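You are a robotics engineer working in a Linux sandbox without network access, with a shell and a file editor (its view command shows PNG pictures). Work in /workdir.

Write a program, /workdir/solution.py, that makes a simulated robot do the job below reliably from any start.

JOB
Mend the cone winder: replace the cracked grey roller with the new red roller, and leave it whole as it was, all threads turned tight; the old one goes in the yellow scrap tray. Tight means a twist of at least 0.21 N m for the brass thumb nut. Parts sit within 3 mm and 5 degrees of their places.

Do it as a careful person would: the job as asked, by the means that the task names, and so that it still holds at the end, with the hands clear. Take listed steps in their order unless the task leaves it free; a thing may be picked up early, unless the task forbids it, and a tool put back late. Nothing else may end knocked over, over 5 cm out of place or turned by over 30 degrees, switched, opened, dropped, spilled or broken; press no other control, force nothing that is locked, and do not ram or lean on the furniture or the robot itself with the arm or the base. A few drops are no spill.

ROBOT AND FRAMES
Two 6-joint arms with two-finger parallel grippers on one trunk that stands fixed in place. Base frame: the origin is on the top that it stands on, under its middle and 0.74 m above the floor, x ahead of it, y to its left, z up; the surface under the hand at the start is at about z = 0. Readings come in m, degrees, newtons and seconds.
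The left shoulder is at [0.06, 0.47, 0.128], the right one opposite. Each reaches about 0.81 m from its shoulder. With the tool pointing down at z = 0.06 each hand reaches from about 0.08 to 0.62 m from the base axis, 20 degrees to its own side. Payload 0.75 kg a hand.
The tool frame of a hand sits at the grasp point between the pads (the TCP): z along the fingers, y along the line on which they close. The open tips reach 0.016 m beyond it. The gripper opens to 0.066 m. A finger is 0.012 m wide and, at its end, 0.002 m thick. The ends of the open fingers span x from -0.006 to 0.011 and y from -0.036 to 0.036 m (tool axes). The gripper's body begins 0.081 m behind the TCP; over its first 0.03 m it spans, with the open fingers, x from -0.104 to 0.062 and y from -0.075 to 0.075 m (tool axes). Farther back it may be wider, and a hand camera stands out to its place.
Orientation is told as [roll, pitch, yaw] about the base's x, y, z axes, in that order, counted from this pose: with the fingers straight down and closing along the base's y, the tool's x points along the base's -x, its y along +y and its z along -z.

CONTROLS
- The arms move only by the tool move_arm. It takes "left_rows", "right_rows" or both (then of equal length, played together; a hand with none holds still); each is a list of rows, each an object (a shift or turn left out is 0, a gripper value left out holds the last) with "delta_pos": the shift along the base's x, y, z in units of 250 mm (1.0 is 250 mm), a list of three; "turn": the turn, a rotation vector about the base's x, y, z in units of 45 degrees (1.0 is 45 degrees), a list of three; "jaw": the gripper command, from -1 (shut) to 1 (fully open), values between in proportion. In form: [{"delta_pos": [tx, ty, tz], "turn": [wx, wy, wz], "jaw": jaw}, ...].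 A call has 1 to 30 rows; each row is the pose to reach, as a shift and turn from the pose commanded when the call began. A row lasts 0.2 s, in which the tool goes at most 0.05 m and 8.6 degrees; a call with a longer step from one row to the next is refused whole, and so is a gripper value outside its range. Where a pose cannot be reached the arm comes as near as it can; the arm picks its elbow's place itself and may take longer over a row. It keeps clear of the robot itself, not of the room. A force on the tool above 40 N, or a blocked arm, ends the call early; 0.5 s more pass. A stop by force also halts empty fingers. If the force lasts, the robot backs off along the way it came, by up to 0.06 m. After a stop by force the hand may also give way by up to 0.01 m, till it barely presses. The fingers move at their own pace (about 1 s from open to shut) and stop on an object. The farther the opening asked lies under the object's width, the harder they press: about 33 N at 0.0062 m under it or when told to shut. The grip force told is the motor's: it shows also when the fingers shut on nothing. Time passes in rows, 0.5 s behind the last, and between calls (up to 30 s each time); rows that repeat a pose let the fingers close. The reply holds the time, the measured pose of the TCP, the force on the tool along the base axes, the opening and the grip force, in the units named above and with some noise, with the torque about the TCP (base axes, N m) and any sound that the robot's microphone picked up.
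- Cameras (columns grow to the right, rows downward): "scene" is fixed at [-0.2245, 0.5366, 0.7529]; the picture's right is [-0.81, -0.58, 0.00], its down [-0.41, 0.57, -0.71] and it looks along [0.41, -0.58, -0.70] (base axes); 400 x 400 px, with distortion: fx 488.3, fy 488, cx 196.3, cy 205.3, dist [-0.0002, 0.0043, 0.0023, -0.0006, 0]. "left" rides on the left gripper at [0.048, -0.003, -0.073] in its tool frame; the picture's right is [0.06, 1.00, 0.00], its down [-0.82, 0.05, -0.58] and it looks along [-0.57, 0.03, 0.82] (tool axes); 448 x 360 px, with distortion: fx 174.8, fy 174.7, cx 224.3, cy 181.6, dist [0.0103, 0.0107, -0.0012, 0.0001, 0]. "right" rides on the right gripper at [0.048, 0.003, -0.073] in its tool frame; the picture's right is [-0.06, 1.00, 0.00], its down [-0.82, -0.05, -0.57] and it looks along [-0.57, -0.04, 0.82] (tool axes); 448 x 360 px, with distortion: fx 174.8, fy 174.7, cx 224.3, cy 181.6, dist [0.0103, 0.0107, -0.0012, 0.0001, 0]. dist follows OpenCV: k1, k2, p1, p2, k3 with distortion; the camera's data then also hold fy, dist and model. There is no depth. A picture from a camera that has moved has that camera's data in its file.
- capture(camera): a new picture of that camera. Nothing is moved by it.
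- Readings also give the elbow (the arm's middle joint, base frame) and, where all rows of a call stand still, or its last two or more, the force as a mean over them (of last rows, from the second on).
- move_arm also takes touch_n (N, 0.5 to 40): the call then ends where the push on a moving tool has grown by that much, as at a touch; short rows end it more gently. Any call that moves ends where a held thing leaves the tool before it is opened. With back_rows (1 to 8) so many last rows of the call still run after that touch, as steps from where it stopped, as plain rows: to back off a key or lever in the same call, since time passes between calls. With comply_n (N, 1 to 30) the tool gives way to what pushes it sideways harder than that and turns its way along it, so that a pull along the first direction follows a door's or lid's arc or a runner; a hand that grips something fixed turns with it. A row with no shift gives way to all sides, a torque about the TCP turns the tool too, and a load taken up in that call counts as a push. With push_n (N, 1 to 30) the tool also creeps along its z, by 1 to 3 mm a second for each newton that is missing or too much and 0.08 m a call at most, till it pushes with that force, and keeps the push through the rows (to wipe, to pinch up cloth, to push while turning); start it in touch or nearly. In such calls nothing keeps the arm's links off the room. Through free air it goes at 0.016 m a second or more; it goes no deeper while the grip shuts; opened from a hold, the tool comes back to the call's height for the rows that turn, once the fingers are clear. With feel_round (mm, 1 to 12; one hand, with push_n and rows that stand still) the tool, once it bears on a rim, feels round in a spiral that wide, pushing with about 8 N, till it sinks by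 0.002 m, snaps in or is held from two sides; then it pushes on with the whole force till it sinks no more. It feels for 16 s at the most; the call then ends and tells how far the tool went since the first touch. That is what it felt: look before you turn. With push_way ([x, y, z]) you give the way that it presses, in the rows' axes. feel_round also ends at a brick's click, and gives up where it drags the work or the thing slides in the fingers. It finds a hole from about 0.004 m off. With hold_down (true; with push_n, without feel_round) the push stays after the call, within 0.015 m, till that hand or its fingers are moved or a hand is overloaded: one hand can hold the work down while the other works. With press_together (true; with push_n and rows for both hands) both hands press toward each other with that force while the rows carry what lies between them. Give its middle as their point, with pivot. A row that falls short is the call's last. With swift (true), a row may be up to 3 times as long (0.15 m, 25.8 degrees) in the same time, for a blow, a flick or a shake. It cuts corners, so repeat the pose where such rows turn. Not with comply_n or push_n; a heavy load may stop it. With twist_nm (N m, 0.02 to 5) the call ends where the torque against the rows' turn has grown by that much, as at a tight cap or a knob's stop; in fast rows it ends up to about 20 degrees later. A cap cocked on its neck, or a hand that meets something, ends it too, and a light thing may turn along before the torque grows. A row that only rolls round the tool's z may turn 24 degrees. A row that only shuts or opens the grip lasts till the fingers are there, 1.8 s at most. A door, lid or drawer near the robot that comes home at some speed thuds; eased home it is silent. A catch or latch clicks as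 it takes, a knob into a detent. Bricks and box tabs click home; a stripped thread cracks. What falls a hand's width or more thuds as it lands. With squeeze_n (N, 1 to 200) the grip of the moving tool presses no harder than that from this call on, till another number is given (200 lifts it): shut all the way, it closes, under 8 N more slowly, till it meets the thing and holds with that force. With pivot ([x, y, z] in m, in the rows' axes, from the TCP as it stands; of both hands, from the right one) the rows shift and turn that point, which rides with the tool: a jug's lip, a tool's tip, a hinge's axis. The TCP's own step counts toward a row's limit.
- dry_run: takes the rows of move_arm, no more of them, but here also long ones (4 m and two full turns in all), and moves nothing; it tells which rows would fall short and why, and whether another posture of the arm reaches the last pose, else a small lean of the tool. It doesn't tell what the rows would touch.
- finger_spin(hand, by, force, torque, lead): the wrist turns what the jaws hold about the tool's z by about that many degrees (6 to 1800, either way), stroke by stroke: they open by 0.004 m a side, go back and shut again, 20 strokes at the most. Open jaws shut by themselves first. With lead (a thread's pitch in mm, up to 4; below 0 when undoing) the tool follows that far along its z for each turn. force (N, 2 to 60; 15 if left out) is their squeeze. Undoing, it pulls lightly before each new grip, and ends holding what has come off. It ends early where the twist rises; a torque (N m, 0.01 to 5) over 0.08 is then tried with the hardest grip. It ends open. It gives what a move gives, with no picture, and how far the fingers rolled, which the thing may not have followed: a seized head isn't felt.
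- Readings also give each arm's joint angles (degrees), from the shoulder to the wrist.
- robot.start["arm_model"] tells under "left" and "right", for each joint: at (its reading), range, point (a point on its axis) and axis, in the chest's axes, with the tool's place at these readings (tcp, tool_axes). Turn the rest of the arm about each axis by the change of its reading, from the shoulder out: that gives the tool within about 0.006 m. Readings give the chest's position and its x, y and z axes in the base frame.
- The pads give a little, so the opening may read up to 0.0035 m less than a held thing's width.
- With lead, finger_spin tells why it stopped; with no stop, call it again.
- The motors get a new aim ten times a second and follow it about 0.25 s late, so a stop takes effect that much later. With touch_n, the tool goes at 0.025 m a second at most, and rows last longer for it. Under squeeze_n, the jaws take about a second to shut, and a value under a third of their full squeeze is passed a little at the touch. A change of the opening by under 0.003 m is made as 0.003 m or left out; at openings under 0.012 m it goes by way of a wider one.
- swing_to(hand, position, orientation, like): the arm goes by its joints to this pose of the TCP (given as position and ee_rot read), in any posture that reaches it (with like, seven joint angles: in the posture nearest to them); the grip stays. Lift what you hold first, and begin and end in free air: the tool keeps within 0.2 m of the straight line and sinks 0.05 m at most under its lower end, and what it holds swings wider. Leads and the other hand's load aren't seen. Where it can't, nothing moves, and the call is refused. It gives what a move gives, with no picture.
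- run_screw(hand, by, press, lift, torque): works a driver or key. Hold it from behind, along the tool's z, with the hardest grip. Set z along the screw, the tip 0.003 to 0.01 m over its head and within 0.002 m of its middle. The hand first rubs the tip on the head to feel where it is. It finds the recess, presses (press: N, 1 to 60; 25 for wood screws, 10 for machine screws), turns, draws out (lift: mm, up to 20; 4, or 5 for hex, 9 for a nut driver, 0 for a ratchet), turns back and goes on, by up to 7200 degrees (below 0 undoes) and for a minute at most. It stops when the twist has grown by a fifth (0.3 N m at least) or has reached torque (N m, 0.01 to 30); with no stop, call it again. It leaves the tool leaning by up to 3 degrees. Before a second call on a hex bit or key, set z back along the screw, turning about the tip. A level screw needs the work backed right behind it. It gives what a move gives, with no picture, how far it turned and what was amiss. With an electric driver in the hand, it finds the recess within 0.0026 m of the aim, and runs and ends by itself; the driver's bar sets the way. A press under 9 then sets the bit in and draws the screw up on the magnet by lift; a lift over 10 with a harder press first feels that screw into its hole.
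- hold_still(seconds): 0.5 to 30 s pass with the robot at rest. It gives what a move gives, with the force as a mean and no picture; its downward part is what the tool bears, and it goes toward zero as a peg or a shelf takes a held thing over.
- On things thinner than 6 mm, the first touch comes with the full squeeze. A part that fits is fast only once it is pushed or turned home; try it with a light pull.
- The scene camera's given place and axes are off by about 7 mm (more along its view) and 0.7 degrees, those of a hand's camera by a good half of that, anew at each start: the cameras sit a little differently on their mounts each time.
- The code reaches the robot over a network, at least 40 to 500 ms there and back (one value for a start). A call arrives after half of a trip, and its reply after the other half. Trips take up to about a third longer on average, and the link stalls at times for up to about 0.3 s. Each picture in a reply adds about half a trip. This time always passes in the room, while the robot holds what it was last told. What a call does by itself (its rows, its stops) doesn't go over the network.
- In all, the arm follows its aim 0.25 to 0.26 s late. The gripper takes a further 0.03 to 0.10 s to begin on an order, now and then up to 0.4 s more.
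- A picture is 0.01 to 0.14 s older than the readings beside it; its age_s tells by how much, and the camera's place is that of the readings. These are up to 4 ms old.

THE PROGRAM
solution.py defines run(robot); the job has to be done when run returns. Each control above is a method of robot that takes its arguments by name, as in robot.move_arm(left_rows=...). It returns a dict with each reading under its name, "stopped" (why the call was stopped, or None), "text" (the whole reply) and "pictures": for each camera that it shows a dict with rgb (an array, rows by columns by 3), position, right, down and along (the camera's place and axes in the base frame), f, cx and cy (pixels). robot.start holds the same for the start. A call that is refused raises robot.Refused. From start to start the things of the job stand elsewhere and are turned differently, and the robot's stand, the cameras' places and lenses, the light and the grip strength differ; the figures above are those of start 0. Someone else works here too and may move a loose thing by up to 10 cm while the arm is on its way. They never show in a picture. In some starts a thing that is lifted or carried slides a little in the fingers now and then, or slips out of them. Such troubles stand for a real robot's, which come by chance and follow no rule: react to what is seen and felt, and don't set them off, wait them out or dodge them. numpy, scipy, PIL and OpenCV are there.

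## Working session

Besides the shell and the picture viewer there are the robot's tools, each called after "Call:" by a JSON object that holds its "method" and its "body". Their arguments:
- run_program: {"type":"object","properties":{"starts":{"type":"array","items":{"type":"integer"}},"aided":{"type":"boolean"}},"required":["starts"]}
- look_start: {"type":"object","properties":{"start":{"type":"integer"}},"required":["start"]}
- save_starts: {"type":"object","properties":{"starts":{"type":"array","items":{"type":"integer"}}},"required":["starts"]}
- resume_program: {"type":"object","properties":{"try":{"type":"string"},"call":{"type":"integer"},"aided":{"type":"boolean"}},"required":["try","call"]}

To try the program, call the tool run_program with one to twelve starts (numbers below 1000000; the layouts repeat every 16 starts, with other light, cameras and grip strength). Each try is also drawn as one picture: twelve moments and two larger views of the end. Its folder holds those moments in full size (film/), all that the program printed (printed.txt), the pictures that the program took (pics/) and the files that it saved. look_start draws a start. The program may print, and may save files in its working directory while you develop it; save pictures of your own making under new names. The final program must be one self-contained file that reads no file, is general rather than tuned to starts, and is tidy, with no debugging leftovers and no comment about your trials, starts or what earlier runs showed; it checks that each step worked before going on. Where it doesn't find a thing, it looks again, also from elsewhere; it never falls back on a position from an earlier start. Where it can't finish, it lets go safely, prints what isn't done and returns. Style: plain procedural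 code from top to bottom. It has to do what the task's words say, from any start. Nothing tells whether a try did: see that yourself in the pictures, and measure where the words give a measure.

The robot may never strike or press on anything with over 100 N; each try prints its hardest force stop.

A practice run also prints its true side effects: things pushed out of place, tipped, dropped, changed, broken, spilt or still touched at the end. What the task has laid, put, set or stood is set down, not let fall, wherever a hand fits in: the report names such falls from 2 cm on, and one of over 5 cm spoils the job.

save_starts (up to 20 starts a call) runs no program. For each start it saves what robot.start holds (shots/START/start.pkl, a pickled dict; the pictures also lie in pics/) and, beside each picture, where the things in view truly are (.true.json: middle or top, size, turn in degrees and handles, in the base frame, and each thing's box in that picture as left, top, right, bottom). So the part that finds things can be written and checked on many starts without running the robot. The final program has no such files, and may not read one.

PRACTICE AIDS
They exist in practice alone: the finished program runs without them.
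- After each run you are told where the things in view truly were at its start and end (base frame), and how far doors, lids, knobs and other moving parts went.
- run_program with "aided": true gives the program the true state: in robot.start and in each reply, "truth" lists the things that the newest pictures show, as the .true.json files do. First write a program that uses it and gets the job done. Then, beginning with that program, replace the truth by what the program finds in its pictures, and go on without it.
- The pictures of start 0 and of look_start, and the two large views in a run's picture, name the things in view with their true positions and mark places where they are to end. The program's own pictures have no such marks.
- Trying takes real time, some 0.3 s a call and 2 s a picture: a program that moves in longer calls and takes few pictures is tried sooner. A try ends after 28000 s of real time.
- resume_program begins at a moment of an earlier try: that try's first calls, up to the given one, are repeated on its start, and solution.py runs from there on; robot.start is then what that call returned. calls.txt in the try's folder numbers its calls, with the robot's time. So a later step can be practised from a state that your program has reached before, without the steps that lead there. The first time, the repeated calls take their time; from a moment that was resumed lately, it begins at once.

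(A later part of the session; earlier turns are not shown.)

```bash
cd /workdir && ls && cat mk.sh && wc -l src/*.py dev/*.py && cat src/a_geom.py src/b_arm.py
```

```text
__pycache__
dev
mk.sh
mont.py
pics
runs
shots
solution.py
src
start0
#!/bin/bash
cat src/[a-e]_*.py "$@" dev/hooks.py > solution.py && python3 -m py_compile solution.py
   95 src/a_geom.py
  186 src/b_arm.py
  175 src/c_see.py
   95 src/d_model.py
  100 src/e_cal.py
   23 dev/an1.py
   23 dev/an2.py
   17 dev/an3.py
   73 dev/ba.py
   34 dev/ba2.py
   51 dev/eng.py
   73 dev/fing.py
   37 dev/hooks.py
   27 dev/kfit.py
   34 dev/kin.py
    7 dev/off1.py
   19 dev/plot.py
   17 dev/pnp.py
   26 dev/t1.py
   37 dev/t2.py
   36 dev/t3.py
   13 dev/top.py
   29 dev/vis.py
   64 dev/x1.py
   18 dev/zoom.py
 1309 total
"""Mend the cone winder: swap the cracked grey roller for the new red one."""
from types import SimpleNamespace

import cv2
import numpy as np
from scipy.ndimage import gaussian_filter1d
from scipy.spatial.transform import Rotation

MM = 1e-3
DEG = np.pi / 180


# ---------------------------------------------------------------- poses

def frame(rot=None, pos=(0, 0, 0)):
    pose = np.eye(4)
    if rot is not None:
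        pose[:3, :3] = rot
    pose[:3, 3] = pos
    return pose


def turn(vector):
    return cv2.Rodrigues(np.array(vector, float))[0]


def shift(x, y, z):
    return frame(pos=(x, y, z))


def twist(six):
    return frame(turn(six[3:]), six[:3])


def flat(x, y, yaw=0.0, z=0.0):
    """The pose of a thing that stands upright."""
    return frame(turn([0, 0, yaw]), (x, y, z))


def down(yaw, lean=0.0):
    """The pose of a tool that points down, its tips leaning away from its camera."""
    return frame(turn([0, 0, yaw]) @ turn([0, -lean, 0]) @ np.diag([-1.0, 1.0, -1.0]))


def inverse(pose):
    return frame(pose[:3, :3].T, -pose[:3, :3].T @ pose[:3, 3])


def apply(pose, points):
    return np.asarray(points) @ pose[:3, :3].T + pose[:3, 3]


def gap(a, b):
    """The shift and the turn from pose a to pose b, in their common axes."""
    return np.r_[b[:3, 3] - a[:3, 3], Rotation.from_matrix(b[:3, :3] @ a[:3, :3].T).as_rotvec()]


def moved(pose, six):
    return frame(turn(six[3:]) @ pose[:3, :3], pose[:3, 3] + six[:3])


def raised(pose, height):
    return shift(0, 0, height) @ pose


def yaw_of(pose):
    return np.arctan2(-pose[0, 1], pose[1, 1])


def wrap(angle, period=2 * np.pi):
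    return (angle + period / 2) % period - period / 2


def squared_up(axes):
    u, _, vt = np.linalg.svd(np.array(axes, float).T)
    return u @ vt


def solve(residuals, start, sigma, mean=None, soft=None, rounds=4):
    """Robust Gauss-Newton with a Gaussian prior; gives the values and their information matrix."""
    x = np.array(start, float)
    sigma = np.asarray(sigma, float)
    mean = np.zeros(len(x)) if mean is None else mean
    for _ in range(rounds):
        r = residuals(x)
        jac = np.array([(residuals(x + 1e-6 * e) - r) / 1e-6 for e in np.eye(len(x))]).T
        step = np.zeros(len(x))
        for _ in range(3):
            weight = np.ones(len(r)) if soft is None else 1 / (1 + ((r + jac @ step) / soft) ** 2)
            info = jac.T @ (jac * weight[:, None])
            step = -np.linalg.solve(info + np.diag(sigma ** -2), jac.T @ (weight * r) + (x - mean) / sigma ** 2)
        x += step
    return x, info


# ---------------------------------------------------------------- arms

JOINTS = [0, 1, 3, 4, 5, 6]                                    # the third reading is no joint
FRICTION = np.array([0.12, 0.75, 0.45, 0.08, 0.22, 0.12]) * DEG  # how far a joint trails its command
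SAG = np.array([0, 0.06, 0.06, 0, 0, 0]) * DEG                 # per N m of weight, seen by the motors
OPEN = 0.066

# An arm's calibration: camera mount (6), joint zeros (6), unread flex per N m (6).
CAL_MEAN = np.r_[np.zeros(12), np.array([0, 0.05, 0.05, 0.3, 0.3, 0]) * DEG]
CAL_SIGMA = np.r_[[4 * MM] * 3, [0.4 * DEG] * 3, [2.5 * DEG] * 6,
                  np.array([0.001, 0.04, 0.04, 0.4, 0.4, 0.001]) * DEG]


def read_pose(reply, name):
    rot = Rotation.from_euler("xyz", reply[name + "_ee_rot"], degrees=True).as_matrix()
    return frame(rot, reply[name + "_position"]) @ down(0)


def camera_pose(picture):
    return frame(squared_up([picture["right"], picture["down"], picture["along"]]), picture["position"])


def make_arm(robot, name):
    start = robot.start
    model = start["arm_model"][name]
    chest = frame(squared_up(start["chest axes"]), start["chest position"])
    axes = np.array(model["axis"])[JOINTS] @ chest[:3, :3].T
    arm = SimpleNamespace(
        robot=robot, name=name, zero=np.array(model["at"])[JOINTS] * DEG,
        axes=axes / np.linalg.norm(axes, axis=1)[:, None], points=apply(chest, np.array(model["point"])[JOINTS]),
        home=chest @ frame(squared_up(model["tool_axes"]), model["tcp"]),
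        mount=inverse(read_pose(start, name)) @ camera_pose(start["pictures"][name]),
        cal=CAL_MEAN.copy(), play=np.zeros(6), jaw=1.0, held=None, grip=None)
    take_reply(arm, start)
    return arm


def forward(arm, q):
    """The tool's pose, the Jacobian and the joints' places at these joint angles."""
    pose, axes, points = np.eye(4), [], []
    for axis, point, angle in zip(arm.axes, arm.points, q - arm.zero):
        axes.append(pose[:3, :3] @ axis)
        points.append(apply(pose, point))
        rot = turn(axis * angle)
        pose = pose @ frame(rot, point - rot @ point)
    pose = pose @ arm.home
    axes, points = np.array(axes), np.array(points)
    return pose, np.vstack([np.cross(axes, pose[:3, 3] - points).T, axes.T]), points


def backward(arm, pose, q):
    """Joint angles near q that reach the pose, or come as near as they can."""
    for _ in range(25):
        now, jac, _ = forward(arm, q)
        miss = gap(now, pose)
        if np.abs(miss).max() < 2e-5:
            break
        step = np.linalg.solve(jac.T @ jac + 1e-6 * np.eye(6), jac.T @ miss)
        q = q + step * min(1, 0.3 / np.abs(step).max())
    return q


def weight_torque(arm, q):
    pose, jac, points = forward(arm, q)
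    masses = [(2, 0.8, (points[1] + points[2]) / 2), (4, 0.9, (points[2] + points[4]) / 2),
              (6, 0.9, apply(pose, [0, 0, -0.12]))]
    torque = np.zeros(6)
    for count, mass, centre in masses:
        lever = np.cross(centre - points[:count], [0, 0, -9.81 * mass])
        torque[:count] += (jac[3:, :count].T * lever).sum(1)
    return torque


def bend(cal, torque):
    """How far the true joint angles lie from the motors' readings."""
    return cal[6:12] + cal[12:18] * torque


def true_pose(arm, q):
    return forward(arm, q + bend(arm.cal, weight_torque(arm, q)))[0]


def true_mount(arm, cal):
    return moved(arm.mount, cal[:6])


def take_reply(arm, reply):
    name = arm.name
    arm.reply = reply
    arm.q = backward(arm, read_pose(reply, name), np.array(reply[name + "_joint angles"])[JOINTS] * DEG)
    arm.pose = true_pose(arm, arm.q)
    arm.width = reply[name + "_gripper_width"]
    arm.force = np.array(reply[name + "_contact_force"])


def command_pose(arm, q, play):
    return forward(arm, q + play - SAG * weight_torque(arm, q))[0]


def send(arm, path, plays, pressing=False, **options):
    """Runs a path of joint angles, each commanded that far ahead of its joint as plays tell."""
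    before = arm.q
    origin = command_pose(arm, arm.q, arm.play)
    rows = []
    for q, play in zip(path, plays):
        step = gap(origin, command_pose(arm, q, play))
        rows.append({"delta_pos": list(step[:3] / 0.25), "turn": list(step[3:] / (45 * DEG)), "jaw": arm.jaw})
    take_reply(arm, arm.robot.move_arm(**{arm.name + "_rows": rows}, **options))
    arm.play = path[-1] + plays[-1] - arm.q
    if arm.reply["stopped"]:
        arm.play = FRICTION * np.clip((arm.q - before) / FRICTION, -0.5, 0.5)
    elif not pressing:
        arm.play = np.clip(arm.play, -FRICTION, FRICTION)
    return not arm.reply["stopped"]


def follow(arm, poses, **options):
    """Runs through these true poses, leading each joint by its friction."""
    path, plays = [], []
    q, play = arm.q, np.clip(arm.play, -FRICTION, FRICTION)
    for pose in poses:
        offset = bend(arm.cal, weight_torque(arm, q))
        ahead = backward(arm, pose, q + offset) - offset
        play = np.clip(play + 12 * (ahead - q), -FRICTION, FRICTION)
        q = ahead
        path.append(q)
        plays.append(play)
    return send(arm, path, plays, **options)


def travel(arm, goal, pace=0.03, **options):
    """A straight move that starts and ends gently; pace is its longest row."""
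    way = gap(arm.pose, goal)
    length = max(np.linalg.norm(way[:3]) / pace, np.linalg.norm(way[3:]) / (6 * DEG))
    count = int(np.ceil(1.5 * length)) + 2
    if count > 30:
        return travel(arm, moved(arm.pose, way / 2), pace, **options) and travel(arm, goal, pace, **options)
    t = np.arange(1, count + 1) / count
    return follow(arm, [moved(arm.pose, way * u) for u in t * t * (3 - 2 * t)], **options)


def creep(arm, goal, pace=1.2 * MM, **options):
    """A slow, even, straight move."""
    way = gap(arm.pose, goal)
    count = int(np.clip(np.linalg.norm(way[:3]) / pace + 1, 3, 30))
    return follow(arm, [moved(arm.pose, way * k / count) for k in range(1, count + 1)], **options)


def settle(arm, goal, within=0.4 * MM, height=1.2 * MM, tries=8):
    """Nudges the tool onto a nearby pose, sparing the stiff-going shoulder."""
    allowed = np.array([within, within, height, 0.5 * DEG, 0.5 * DEG, 0.4 * DEG])
    for _ in range(tries):
        miss = gap(arm.pose, goal) / allowed
        if max(np.hypot(*miss[:2]), *np.abs(miss[2:])) < 1:
            return True
        jac = forward(arm, arm.q)[1] / allowed[:, None]
        spare = np.diag((np.array([3, 0.12, 1, 1, 1, 3]) * DEG) ** -2)
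        step = np.linalg.solve(jac.T @ jac + spare, jac.T @ miss)
        play = np.clip(arm.play + 25 * step, -FRICTION, FRICTION)
        count = int(np.clip(np.linalg.norm(miss[:3] * allowed[:3]) / (2 * MM), 2, 12))
        parts = [min(1, k / count) for k in range(1, count + 2)]
        if not send(arm, [arm.q + step * u for u in parts], [arm.play + (play - arm.play) * u for u in parts]):
            break
    return False


def set_jaw(arm, width, **options):
    arm.jaw = float(np.clip(2 * width / OPEN - 1, -1, 1))
    take_reply(arm, arm.robot.move_arm(**{arm.name + "_rows": [{"jaw": arm.jaw}]}, **options))


def capture(arm):
    """A picture from the hand's camera, with the arm's state at that moment."""
    picture = arm.robot.capture(camera=arm.name)["pictures"][arm.name]
    q = backward(arm, camera_pose(picture) @ inverse(arm.mount), arm.q)
    view = SimpleNamespace(picture=picture, image=picture["rgb"].astype(np.float32), q=q,
                           torque=weight_torque(arm, q), width=arm.width)
    aim_view(arm, view)
    return view


def aim_view(arm, view):
    view.tool = forward(arm, view.q + bend(arm.cal, view.torque))[0]
    view.camera = view.tool @ true_mount(arm, arm.cal)
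```

```bash
cd /workdir && cat src/c_see.py src/d_model.py
```

```text
# ---------------------------------------------------------------- outlines in pictures

def project(view, camera, points):
    pic = view.picture
    local = (np.asarray(points) - camera[:3, 3]) @ camera[:3, :3]
    depth = np.maximum(local[..., 2], MM)
    x, y = np.clip(local[..., 0] / depth, -3, 3), np.clip(local[..., 1] / depth, -3, 3)
    k1, k2, p1, p2, k3 = pic["dist"]
    r = x * x + y * y
    gain = 1 + r * (k1 + r * (k2 + r * k3))
    return np.stack([pic["cx"] + pic["f"] * (x * gain + 2 * p1 * x * y + p2 * (r + 2 * x * x)),
                     pic["cy"] + pic["fy"] * (y * gain + p1 * (r + 2 * y * y) + 2 * p2 * x * y)], -1)


def sample(image, pixels, outside=None):
    pixels = pixels.astype(np.float32)
    border = cv2.BORDER_REPLICATE if outside is None else cv2.BORDER_CONSTANT
    return cv2.remap(image, pixels[..., 0], pixels[..., 1], cv2.INTER_LINEAR, borderMode=border,
                     borderValue=outside or 0)


def profiles(view, pixels, normals, steps):
    """The colours along each normal, averaged a little along the edge."""
    along = normals[:, ::-1] * [1, -1]
    line = steps[None, :, None] * normals[:, None]
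    return sum(sample(view.image, (pixels + side * along)[:, None] + line) for side in (-1, 0, 1)) / 3


def find_edges(view, pixels, normals, tone, reach):
    """How far along each outward normal the tone ends, and how sharply."""
    steps = np.arange(-reach - 3, reach + 3.01, 0.5)
    slope = 2 * gaussian_filter1d(np.log(profiles(view, pixels, normals, steps) + 12), 1.6, axis=1, order=1,
                                  mode="nearest")
    if tone == ANY:
        slope = np.linalg.norm(slope - 0.6 * slope.mean(2, keepdims=True), axis=2)
    else:
        slope = -slope @ np.array(tone)
    best = np.argmax(slope * np.exp(-0.5 * (steps / (1.2 * reach)) ** 2) * (np.abs(steps) <= reach), axis=1)
    offset, strength = steps[best], slope[np.arange(len(best)), best]
    for _ in range(2):
        colours = profiles(view, pixels + offset[:, None] * normals, normals, np.arange(-2.5, 2.51, 0.5))
        outer = colours[:, -2:].mean(1)
        contrast = colours[:, :2].mean(1) - outer
        cover = ((colours[:, 2:-2] - outer[:, None]) * contrast[:, None]).sum((1, 2))
        offset = offset + np.clip(0.5 * cover / ((contrast ** 2).sum(1) + 1e-6) - 1.75, -0.6, 0.6)
    return offset, strength


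def segments(body, eye):
    """The pairs of corners that make up a convex body's outline from this eye."""
    low, high = body.low, body.high
    n = len(low)
    i = np.arange(n)
    j = (i + 1) % n
    up = high.mean(0) - low.mean(0)
    side = (np.cross(low[j] - low, high - low) * (eye - low)).sum(1) > 0
    top, bottom = up @ (eye - high[0]) > 0, up @ (eye - low[0]) < 0
    kinds = {"t": np.c_[i + n, j + n][side != top], "b": np.c_[i, j][side != bottom],
             "s": np.c_[j, j + n][side != side[j]]}
    return np.vstack([kinds[kind] for kind in body.edges])


def outline(view, camera, body):
    """Evenly spread points of the body's outline, their pixels and outward normals."""
    corners = np.vstack([body.low, body.high])
    seen = project(view, camera, corners)
    pairs = segments(body, camera[:3, 3])
    lengths = np.clip(np.linalg.norm(seen[pairs[:, 1]] - seen[pairs[:, 0]], axis=1), 1e-6, 500)
    ends = np.r_[0, np.cumsum(lengths)]
    marks = np.arange(1.25, ends[-1], 2.5)
    k = np.searchsorted(ends, marks) - 1
    a, b = corners[pairs[k, 0]], corners[pairs[k, 1]]
    points = a + (b - a) * ((marks - ends[k]) / lengths[k])[:, None]
    pixels, normals = edge_normals(view, camera, points, b - a)
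    inward = ((pixels - project(view, camera, corners.mean(0))) * normals).sum(1) < 0
    normals[inward] *= -1
    return points, pixels, normals


def edge_normals(view, camera, points, tangents):
    pixels = project(view, camera, points)
    normals = (project(view, camera, points + 1e-4 * tangents) - pixels)[:, ::-1] * [-1, 1]
    return pixels, normals / (np.linalg.norm(normals, axis=1)[:, None] + 1e-12)


def cover(mask, view, camera, corners, margin=2):
    hull = cv2.convexHull(np.round(project(view, camera, corners)).astype(np.int32))
    cv2.fillConvexPoly(mask, hull, 1)
    if margin:
        cv2.polylines(mask, [hull], True, 1, 2 * margin + 1)


def hidden(view, things=(), margin=2):
    """The pixels that the fingers, the picture's rim and these (bodies, pose) pairs hide."""
    mask = np.ones(view.image.shape[:2], np.uint8)
    mask[3:-3, 3:-3] = 0
    if view.tool is not None:
        for corners in finger_hulls(view.width):
            cover(mask, view, view.camera, apply(view.tool, corners), margin)
    for bodies, pose in things:
        for body in bodies:
            cover(mask, view, view.camera, apply(pose, np.vstack([body.low, body.high])), margin)
    return mask


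def is_free(mask, pixels):
    index = np.clip(np.round(pixels).astype(int), 0, [mask.shape[1] - 1, mask.shape[0] - 1])
    return mask[index[..., 1], index[..., 0]] == 0


def match_edges(view, bodies, pose, mask, reach):
    """Pairs the visible outlines of the bodies, listed front to back, with edges of the picture."""
    camera = inverse(pose) @ view.camera
    mask = mask.copy()
    found = [np.zeros((0, 8))]
    for body in bodies:
        if body.tone is not None and reach <= body.reach:
            points, pixels, normals = outline(view, camera, body)
            free = is_free(mask, pixels)
            if free.any():
                points, pixels, normals = points[free], pixels[free], normals[free]
                offset, strength = find_edges(view, pixels, normals, body.tone, reach)
                found.append(np.c_[points, pixels + offset[:, None] * normals, normals, strength > 0.025])
        if body.hides:
            cover(mask, view, camera, np.vstack([body.low, body.high]))
    found = np.vstack(found)
    return found[found[:, 7] > 0, :7], len(found)


def edge_misses(view, camera, found):
    return ((project(view, camera, found[:, :3]) - found[:, 3:5]) * found[:, 5:7]).sum(1)


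def fit(view, bodies, guess, sigma, mask, reaches=(8, 5, 3, 2), start=None):
    """Fits a thing's pose to the picture; sigma tells how far it may lie from the guess, in its own axes."""
    x = np.zeros(6) if start is None else gap(np.eye(4), inverse(guess) @ start)
    info, good, count = np.zeros((6, 6)), 0, 0
    for reach in reaches:
        found, count = match_edges(view, bodies, guess @ twist(x), mask, reach)
        if len(found) < 8:
            return SimpleNamespace(pose=guess, info=np.zeros((6, 6)), share=0.0, count=0)
        noise = max(1.0, reach / 2)

        def misses(y):
            return edge_misses(view, inverse(guess @ twist(y)) @ view.camera, found) / noise

        x, info = solve(misses, x, sigma, soft=0.45, rounds=2)
        good = int((np.abs(misses(x)) * noise < 0.7).sum())
    return SimpleNamespace(pose=guess @ twist(x), info=info, share=good / count, count=good)


def tones(view):
    """Maps from -1 to 1 of how well each pixel fits the colours of the job."""
    if not hasattr(view, "tones"):
        red, green, blue = np.log(cv2.GaussianBlur(view.image, (0, 0), 0.7) + 10).transpose(2, 0, 1)

        def above(value, level, span):
            return np.clip((value - level) / span, -1, 1)

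        view.tones = {
            "blue": np.minimum(above(blue - green, 0.06, 0.08), above(blue - red, 0.22, 0.1)),
            "wood": np.minimum(above(red - green, 0.04, 0.05), above(red - blue, 0.15, 0.1)),
            "table": np.minimum(above(green - red, 0.03, 0.04), above(green - blue, -0.06, 0.05)),
            "red": np.minimum(above(red - green, 0.55, 0.15), above(blue - green, -0.4, 0.1)),
            "yellow": np.minimum(above(green - blue, 0.45, 0.15), above(green - red, -0.5, 0.1)),
        }
    return view.tones


def top_view(view, tone, mask, xs, ys, height):
    """A tone's map laid out on a level plane; 0 where the plane isn't seen."""
    grid = np.stack(np.meshgrid(xs, ys, [height], indexing="ij"), -1)[:, :, 0]
    return sample(tones(view)[tone] * (mask == 0), project(view, view.camera, grid), 0)


# ---------------------------------------------------------------- shapes, in mm
# The winder's frame lies on the table under the roller's pin, its x toward the yarn guide, its y along the bar.

ANY = "any"
BLUE = (0.0, -1.0, 1.0)
WARM = (0.7, 0.0, -0.7)
RED = (0.7, -0.7, 0.0)
DARK = (-0.3, -0.3, -0.3)


def body(low, high, tone=None, edges="tbs", reach=99, hides=True):
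    """A convex body between two rings of corners; one without a tone only hides what lies behind it."""
    return SimpleNamespace(low=low * MM, high=high * MM, tone=tone, edges=edges, reach=reach, hides=hides)


def cone(x, y, r0, z0, r1, z1, *args, **kwargs):
    angle = np.arange(36) * 10 * DEG
    rings = [np.c_[x + r * np.cos(angle), y + r * np.sin(angle), z + 0 * angle] for r, z in ((r0, z0), (r1, z1))]
    return body(*rings, *args, **kwargs)


def slab(x0, x1, y0, y1, z0, z1, round_by, *args, **kwargs):
    r = round_by
    corners = []
    for k, centre in enumerate([(x1 - r, y1 - r), (x0 + r, y1 - r), (x0 + r, y0 + r), (x1 - r, y0 + r)]):
        angle = (k + np.linspace(0, 1, 7 if r > 3 else 2)) * np.pi / 2
        corners.append(centre + r * np.c_[np.cos(angle), np.sin(angle)])
    corners = np.vstack(corners)
    return body(*[np.c_[corners, np.full(len(corners), z)] for z in (z0, z1)], *args, **kwargs)


def placed(bodies, pose, **changes):
    return [SimpleNamespace(**{**vars(b), "low": apply(pose, b.low), "high": apply(pose, b.high), **changes})
            for b in bodies]


CORE = [cone(0, 0, 4.3, 84.8, 4.3, 84.85, DARK, reach=5), cone(0, 0, 23.15, 0, 13.0, 84.85, ANY, "bs", reach=5),
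        cone(0, 0, 15, 70, 14, 85)]
NUT = [cone(0, 0, 13.6, 1, 13.6, 15, WARM, "ts", reach=5)]
BAR = [slab(-12.5, 12.5, -61, 61, -0.3, 8.1, 0.5, ANY, reach=3)]
ROLLER = [cone(0, 0, 8, 18, 8, 48), cone(0, 0, 20, 0, 20, 18)]
GUIDE = [slab(69, 73, 11, 33, 82, 103, 1), cone(71, 22, 2, 19, 2, 85), cone(71, 22, 6, 14, 6, 19)]
PINS = [cone(0, 0, 4, 18, 4, 90), cone(0, 47, 3, 40, 3, 60), cone(0, -47, 3, 40, 3, 60)]
BASE = [cone(0, 47, 9, 14, 9, 40), cone(0, -47, 9, 14, 9, 40), cone(-110, 0, 7, 32, 7, 68),
        cone(-72.8, 0, 52.35, 27.5, 52.35, 31.9, WARM),
        slab(16.2, 77.05, -42.3, -27.95, 13.69, 13.7, 0.1, WARM, hides=False),
        slab(-137.05, 82.4, -64.65, 64.65, 2.5, 13.7, 16, BLUE)]

# Each part's shape and the place of its foot in the winder's frame, from the top of the stack down.
PARTS = {
    "core": (CORE, shift(0, 0, 0.056)),
    "far nut": (NUT, shift(0, 0.047, 0.048)),
    "near nut": (NUT, shift(0, -0.047, 0.048)),
    "bar": (BAR, shift(0, 0, 0.040)),
    "roller": (ROLLER, shift(0, 0, 0.018)),
}

# A finger's gripping face: x of its two long edges at the tip, how they spread behind it, and the tip's z.
FINGER = SimpleNamespace(far=-5.0 * MM, near=5.7 * MM, spread=0.303, tip=17.5 * MM, back=0.7 * MM, taper=0.06)


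def winder_bodies(fitted):
    bodies = list(GUIDE)
    for name, (shape, seat) in PARTS.items():
        if name in fitted:
            bodies += placed(shape, seat)
    return bodies + PINS + BASE


def finger_hulls(width):
    def section(side, z, x0, x1, thick):
        return [[x, side * (width / 2 + y * MM), z * MM] for x in (x0 * MM, x1 * MM) for y in (0, thick)]

    hulls = []
    for side in (-1, 1):
        hulls.append(np.array(section(side, 17.5, -5, 6, 3) + section(side, -50, -26, 27, 33)))
        hulls.append(np.array(section(side, -45, -24, 33, 36) + section(side, -66, -45, 33, 36)))
    return hulls


def finger_edges(width):
    """Points on the edges of both gripping faces, and the edges' directions."""
    f = FINGER
    points, tangents = [], []
    for side in (-1, 1):
        far, near = np.linspace(3, 58, 22) * MM, np.linspace(3, 38, 16) * MM
        across = f.far + (f.near - f.far) * np.linspace(0.2, 0.8, 6)
        for x, behind, tangent in [(f.far - f.spread * far, far, [-f.spread, 0, -1]),
                                   (f.near + f.spread * near, near, [-f.spread, 0, 1]),
                                   (across, 0 * across, [-1, 0, 0])]:
            points.append(np.c_[x, side * (width / 2 + f.back + f.taper * behind), f.tip - behind])
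            tangents.append(np.tile(side * np.array(tangent), (len(x), 1)))
    return np.vstack(points), np.vstack(tangents)
```

```bash
cd /workdir && cat src/e_cal.py dev/hooks.py dev/x1.py dev/zoom.py
```

```text
# ---------------------------------------------------------------- calibration

def fit_fingers(arm, views):
    """Finds where the camera sits on the hand from the fingers' edges; gives that and its information."""
    steps = np.arange(-13, 13.1, 1.0) * MM
    grid = np.stack(np.meshgrid(steps, steps, steps), -1).reshape(-1, 3)
    score = -0.02 * (grid ** 2).sum(1) / (8 * MM) ** 2
    for view in views:
        points, tangents = finger_edges(view.width)
        normals = edge_normals(view, arm.mount, points, tangents)[1]
        light = cv2.GaussianBlur(np.log(view.image.mean(2) + 20), (0, 0), 1.2)
        pixels = project(view, arm.mount, points[None] - grid[:, None])
        slope = sum(sample(cv2.Sobel(light, -1, 1 - k, k), pixels) * normals[:, k] for k in (0, 1))
        score += np.clip(slope / 0.4, -0.3, 1).mean(1) / len(views)
    x = np.r_[grid[score.argmax()], 0, 0, 0]
    for reach in (3, 2, 2):
        founds = []
        for view in views:
            points, tangents = finger_edges(view.width)
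            pixels, normals = edge_normals(view, moved(arm.mount, x), points, tangents)
            offset, strength = find_edges(view, pixels, normals, DARK, reach)
            keep = (strength > 0.06) & (np.abs(pixels - [224, 180]) < [218, 174]).all(1)
            founds.append(np.c_[points, pixels + offset[:, None] * normals, normals][keep])

        def misses(y):
            each = [edge_misses(v, moved(arm.mount, y), found) for v, found in zip(views, founds)]
            return np.concatenate(each) / np.sqrt(len(views))

        x, info = solve(misses, x, CAL_SIGMA[:6], soft=0.4 / np.sqrt(len(views)), rounds=2)
    return x, info


def winder_pattern(yaw, cell):
    """What the plate and the wheel look like from above, round the roller's pin."""
    steps = np.arange(-0.18, 0.1801, cell)
    gx, gy = np.meshgrid(steps, steps, indexing="ij")
    x, y = np.cos(yaw) * gx + np.sin(yaw) * gy, np.cos(yaw) * gy - np.sin(yaw) * gx
    outside = np.maximum(np.abs(x + 0.028) - 0.11, np.abs(y) - 0.065)
    wheel = np.hypot(x + 0.073, y) < 0.052
    plate = (outside < 0) & ~wheel & (np.abs(x) > 0.013)
    rim = (outside > 0.004) & (outside < 0.025)
    blue = plate / plate.sum() - 0.5 * rim / rim.sum() - 0.5 * wheel / wheel.sum()
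    return blue.astype(np.float32), (0.5 * (wheel / wheel.sum() - plate / plate.sum())).astype(np.float32)


def spot_winder(view, mask):
    """The winder's rough pose from the colours of one picture, and a score of up to 3."""
    cell = 0.004
    xs, ys = np.arange(-0.2, 0.6, cell), np.arange(-0.65, 0.5, cell)
    blue, wood = top_view(view, "blue", mask, xs, ys, 0.014), top_view(view, "wood", mask, xs, ys, 0.032)
    best = (-9, None)
    for yaw in np.arange(-180, 180, 5) * DEG:
        patterns = winder_pattern(yaw, cell)
        score = sum(cv2.matchTemplate(m, p, cv2.TM_CCORR) for m, p in zip((blue, wood), patterns))
        i, j = np.unravel_index(score.argmax(), score.shape)
        if score[i, j] > best[0]:
            best = (score[i, j], flat(xs[i] + 0.18, ys[j] + 0.18, yaw))
    return best[1], best[0]


def lock_winder(view, fitted, things=()):
    """Finds the winder anywhere in the picture and fits it, allowing for an ill-known camera."""
    mask = hidden(view, things, 6)
    rough, score = spot_winder(view, mask)
    if score < 0.9:
        return None
    loose = [0.02, 0.02, 0.015, 4 * DEG, 4 * DEG, 6 * DEG]
    found = fit(view, winder_bodies(fitted), rough, loose, mask, (14, 10, 7, 5, 3, 2, 2))
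    return found if found.share > 0.55 and found.count > 80 else None


def calibrate(arm, views, fits, fingers):
    """Solves for the arm's calibration from sightings of the winder; gives the winder's pose and each misfit."""
    slack = np.diag(np.r_[[0.4 * MM] * 3, [0.12 * DEG] * 3] ** 2)
    sights = []
    for view, found in zip(views, fits):
        seen = inverse(view.camera) @ found.pose
        spread = np.linalg.inv(found.info + np.eye(6)) + slack
        sights.append((view, seen, np.linalg.cholesky(np.linalg.inv(spread)).T))
    mount, mount_info = fingers
    mount_root = np.linalg.cholesky(np.linalg.inv(
        np.linalg.inv(mount_info + np.eye(6)) + np.diag(np.r_[[0.3 * MM] * 3, [0.1 * DEG] * 3] ** 2))).T

    def misses(x):
        out = [mount_root @ (x[:6] - mount)]
        for view, seen, root in sights:
            camera = forward(arm, view.q + bend(x, view.torque))[0] @ true_mount(arm, x)
            out.append(root @ gap(np.eye(4), inverse(flat(*x[18:])) @ camera @ seen))
        return np.concatenate(out)

    rough = [*fits[-1].pose[:2, 3], yaw_of(fits[-1].pose)]
    x = np.r_[mount, arm.cal[6:], rough]
    sigma, mean = np.r_[CAL_SIGMA, 1, 1, 1], np.r_[CAL_MEAN, rough]
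    x = solve(misses, x, sigma, mean, rounds=2)[0]
    x = solve(misses, x, sigma, mean, soft=3, rounds=2)[0]
    arm.cal = x[:18]
    arm.pose = true_pose(arm, arm.q)
    return flat(*x[18:]), np.linalg.norm(misses(x).reshape(-1, 6), axis=1)




# ======== development hooks (not part of the final program)
import pickle as _pickle, time as _time, traceback as _tb
_LOG=[];_FITS=[]
class _Proxy:
    def __init__(s,r): s._r=r;s.start=r.start;s.Refused=r.Refused
    def __getattr__(s,n):
        f=getattr(s._r,n)
        def g(**k):
            try: r=f(**k)
            except s._r.Refused as e:
                print('REFUSED',n,e);_LOG.append((n,k,e.args));raise
            _LOG.append((n,k,r))
            extra=[l for l in r['text'].split('\n') if l and not l.startswith(('clock','left_','right_','chest','taken')) and 'joints allow' not in l]
            if (r.get('stopped') or extra) and n!='dry_run': print('   [%d %s t=%s]'%(len(_LOG),n,r.get('clock')),'stopped=',r.get('stopped'),' | '.join(extra))
            return r
        return g
np.set_printoptions(precision=2,suppress=True,linewidth=200)
def fmt(e): return '%s %s'%(np.round(e[:3]*1e3,1),np.round(e[3:]/DEG,2))
_fit=fit
def fit(view,bodies,guess,sigma,mask,*a,**k):
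    f=_fit(view,bodies,guess,sigma,mask,*a,**k)
    found,_=match_edges(view,bodies,f.pose,mask,2)
    cam=inverse(f.pose)@view.camera
    n=[i+1 for i,l in enumerate(_LOG) if l[0]=='capture' and any(p is view.picture for p in l[2]['pictures'].values())]
    _FITS.append(dict(call=n[0] if n else 0,uv=project(view,cam,found[:,:3]),miss=edge_misses(view,cam,found),share=f.share,count=f.count,pose=f.pose,guess=guess,camera=view.camera,tool=view.tool,width=view.width,nb=len(bodies)))
    if _VERBOSE: print('      fit call %s nb %d share %.2f n %d  d %s'%(n,len(bodies),f.share,f.count,fmt(gap(np.eye(4),inverse(guess)@f.pose))))
    return f
_VERBOSE=True
_run=run
def run(robot):
    t=_time.process_time()
    try: _run(_Proxy(robot))
    except Exception: _tb.print_exc(file=__import__('sys').stdout)
    finally:
        _pickle.dump((robot.start,_LOG,_FITS),open('log.pkl','wb'));print('cpu',round(_time.process_time()-t,1),'calls',len(_LOG),'pics',sum(l[0]=='capture' for l in _LOG))
def survey(arm, fitted, winder):
    views, fits = [], []
    for x, y, z, yaw, lean, w in [(0.06, 0, 0.19, 180, -12, .066), (0.10, 0, 0.125, 180, 0, .05), (0.11, 0, 0.075, 180, 0, .066), (0.09, 0.03, 0.175, 215, 0, .04), (0.02, 0.0, 0.18, 135, 0, .066),
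                               (-0.02, 0.0, 0.185, 90, 0, .05), (0.0, 0.0, 0.185, 65, -15, .066), (0.05, 0, 0.22, 150, 10, .033)]:
        arm.jaw = 2 * w / OPEN - 1
        goal = winder @ shift(x, y, z) @ down(yaw * DEG, lean * DEG)
        if goal[2, 3] > arm.pose[2, 3] + 0.03 and arm.pose[2,3]<0.17: travel(arm, raised(arm.pose, goal[2, 3] - arm.pose[2, 3]))
        travel(arm, goal)
        print('travel miss', fmt(gap(arm.pose, goal)))
        view = capture(arm)
        k = max(1, 4 - len(views))
        f = fit(view, winder_bodies(fitted), winder, [0.003*k]*3+[1*DEG*k]*3, hidden(view, margin=3), (14, 9, 5, 3, 2, 2))
        views.append(view); fits.append(f)
        fingers = fit_fingers(arm, views) if len(views) in (1, 4, 8) else fingers
        winder, mis = calibrate(arm, views, fits, fingers)
        print('fingers', fmt(fingers[0]), 'cal', fmt(arm.cal[:6]), arm.cal[6:]/DEG, winder[:2,3]*1e3, yaw_of(winder)/DEG, mis)
    return winder

def run(robot):
    left, right = make_arm(robot, "left"), make_arm(robot, "right")
    travel(left, shift(0.25, 0.33, 0.28) @ down(-30 * DEG))
    travel(right, shift(0.2, -0.2, 0.26) @ down(0))
    travel(right, shift(0.18, -0.15, 0.25) @ down(90 * DEG, -10 * DEG))
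    fitted = set(PARTS)
    view = capture(right)
    print(spot_winder(view, hidden(view, (), 6))[1])
    f = lock_winder(view, fitted)
    winder = flat(*f.pose[:2, 3], yaw_of(f.pose))
    winder = survey(right, fitted, winder)
    arm = right
    goal = winder @ shift(0, 0, 0.18) @ down(180 * DEG)
    travel(arm, goal); print(fmt(gap(arm.pose, goal)))
    for k in range(6):
        g = moved(goal, np.r_[np.random.uniform(-3, 3, 3) * MM, 0, 0, 0]); n = len(_LOG)
        print(settle(arm, g), len(_LOG) - n, fmt(gap(arm.pose, g)))
    set_jaw(arm, 0.056)
    settle(arm, goal)
    view = capture(arm)
    f = fit(view, winder_bodies(fitted), winder, [0.003,0.003,0.0007,0.2*DEG,0.2*DEG,DEG], hidden(view), (5, 3, 2))
    goal = f.pose @ shift(0, 0, 0.118) @ down(180 * DEG)
    travel(arm, raised(goal, 0.015)); print(fmt(gap(arm.pose, raised(goal, 0.015))))
    creep(arm, goal); print(fmt(gap(arm.pose, goal)))
    n = len(_LOG); print(settle(arm, goal), len(_LOG) - n, fmt(gap(arm.pose, goal)))
    capture(arm)
    set_jaw(arm, 0, squeeze_n=20); print(arm.width, arm.reply['right_grasp_force'], fmt(gap(arm.pose, goal)), arm.force)
    capture(arm)
    for k in range(1, 5):
        g = raised(goal, 0.008 * k); creep(arm, g); print(fmt(gap(arm.pose, g)), arm.force, arm.width)
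    travel(arm, raised(goal, 0.07)); capture(arm)
    travel(arm, winder @ shift(0.06, 0, 0.20) @ down(180 * DEG)); capture(arm)
    travel(arm, shift(0.33, -0.5, 0.2) @ down(0))
    goal = shift(0.33, -0.5, 0.062) @ down(0)
    travel(arm, raised(goal, 0.012)); capture(arm)
    for k in range(4):
        g = raised(goal, 0.008 - 0.004 * k); creep(arm, g, pressing=True); print(fmt(gap(arm.pose, g)), arm.force, arm.width)
    set_jaw(arm, 0.06)
    travel(arm, raised(goal, 0.07)); capture(arm)
    travel(arm, raised(goal, 0.13))
    travel(arm, winder @ shift(0.06, 0, 0.18) @ down(180 * DEG))
    for x, y, z, yaw in [(0.03, 0, 0.12, 180), (0, 0.047, 0.10, 180), (0, -0.047, 0.10, 180), (0, -0.047, 0.10, 135), (0, -0.047, 0.10, 90), (0, 0, 0.12, 90)]:
        travel(arm, winder @ shift(x, y, max(z, 0.125)) @ down(yaw * DEG))
        travel(arm, winder @ shift(x, y, z) @ down(yaw * DEG)); view = capture(arm)
        fit(view, winder_bodies(fitted - {'core'}), winder, [0.003,0.003,0.0007,0.2*DEG,0.2*DEG,DEG], hidden(view), (5, 3, 2))
        travel(arm, winder @ shift(x, y, max(z, 0.125)) @ down(yaw * DEG))
import numpy as np, cv2
def zoom(rgb,box,s=6,gamma=1.0,step=10,pts=None):
    x0,y0,x1,y1=box
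    im=(255*(rgb[y0:y1,x0:x1]/255.)**gamma).astype(np.uint8)[:,:,::-1]
    im=cv2.resize(im,None,fx=s,fy=s,interpolation=cv2.INTER_CUBIC)
    if step:
      for x in range(-(-x0//step)*step,x1,step):
        X=int((x-x0+.5)*s);cv2.line(im,(X,0),(X,6),(255,0,255));cv2.putText(im,str(x),(X-8,16),0,0.33,(255,0,255))
      for y in range(-(-y0//step)*step,y1,step):
        Y=int((y-y0+.5)*s);cv2.line(im,(0,Y),(6,Y),(255,0,255));cv2.putText(im,str(y),(8,Y+4),0,0.33,(255,0,255))
    for P,c in (pts or []):
        for u,v in P:
            if np.isfinite(u) and abs(u)<2000 and abs(v)<2000: cv2.circle(im,(int(((u-x0+.5)*s-.5)*4),int(((v-y0+.5)*s-.5)*4)),4,c,-1,cv2.LINE_AA,2)
    return im
def grid(ps,c,out='pics/m.png'):
    ps=list(ps)
    while len(ps)%c: ps.append(ps[0]*0)
    cv2.imwrite(out,np.vstack([np.hstack(ps[i:i+c]) for i in range(0,len(ps),c)]))
```

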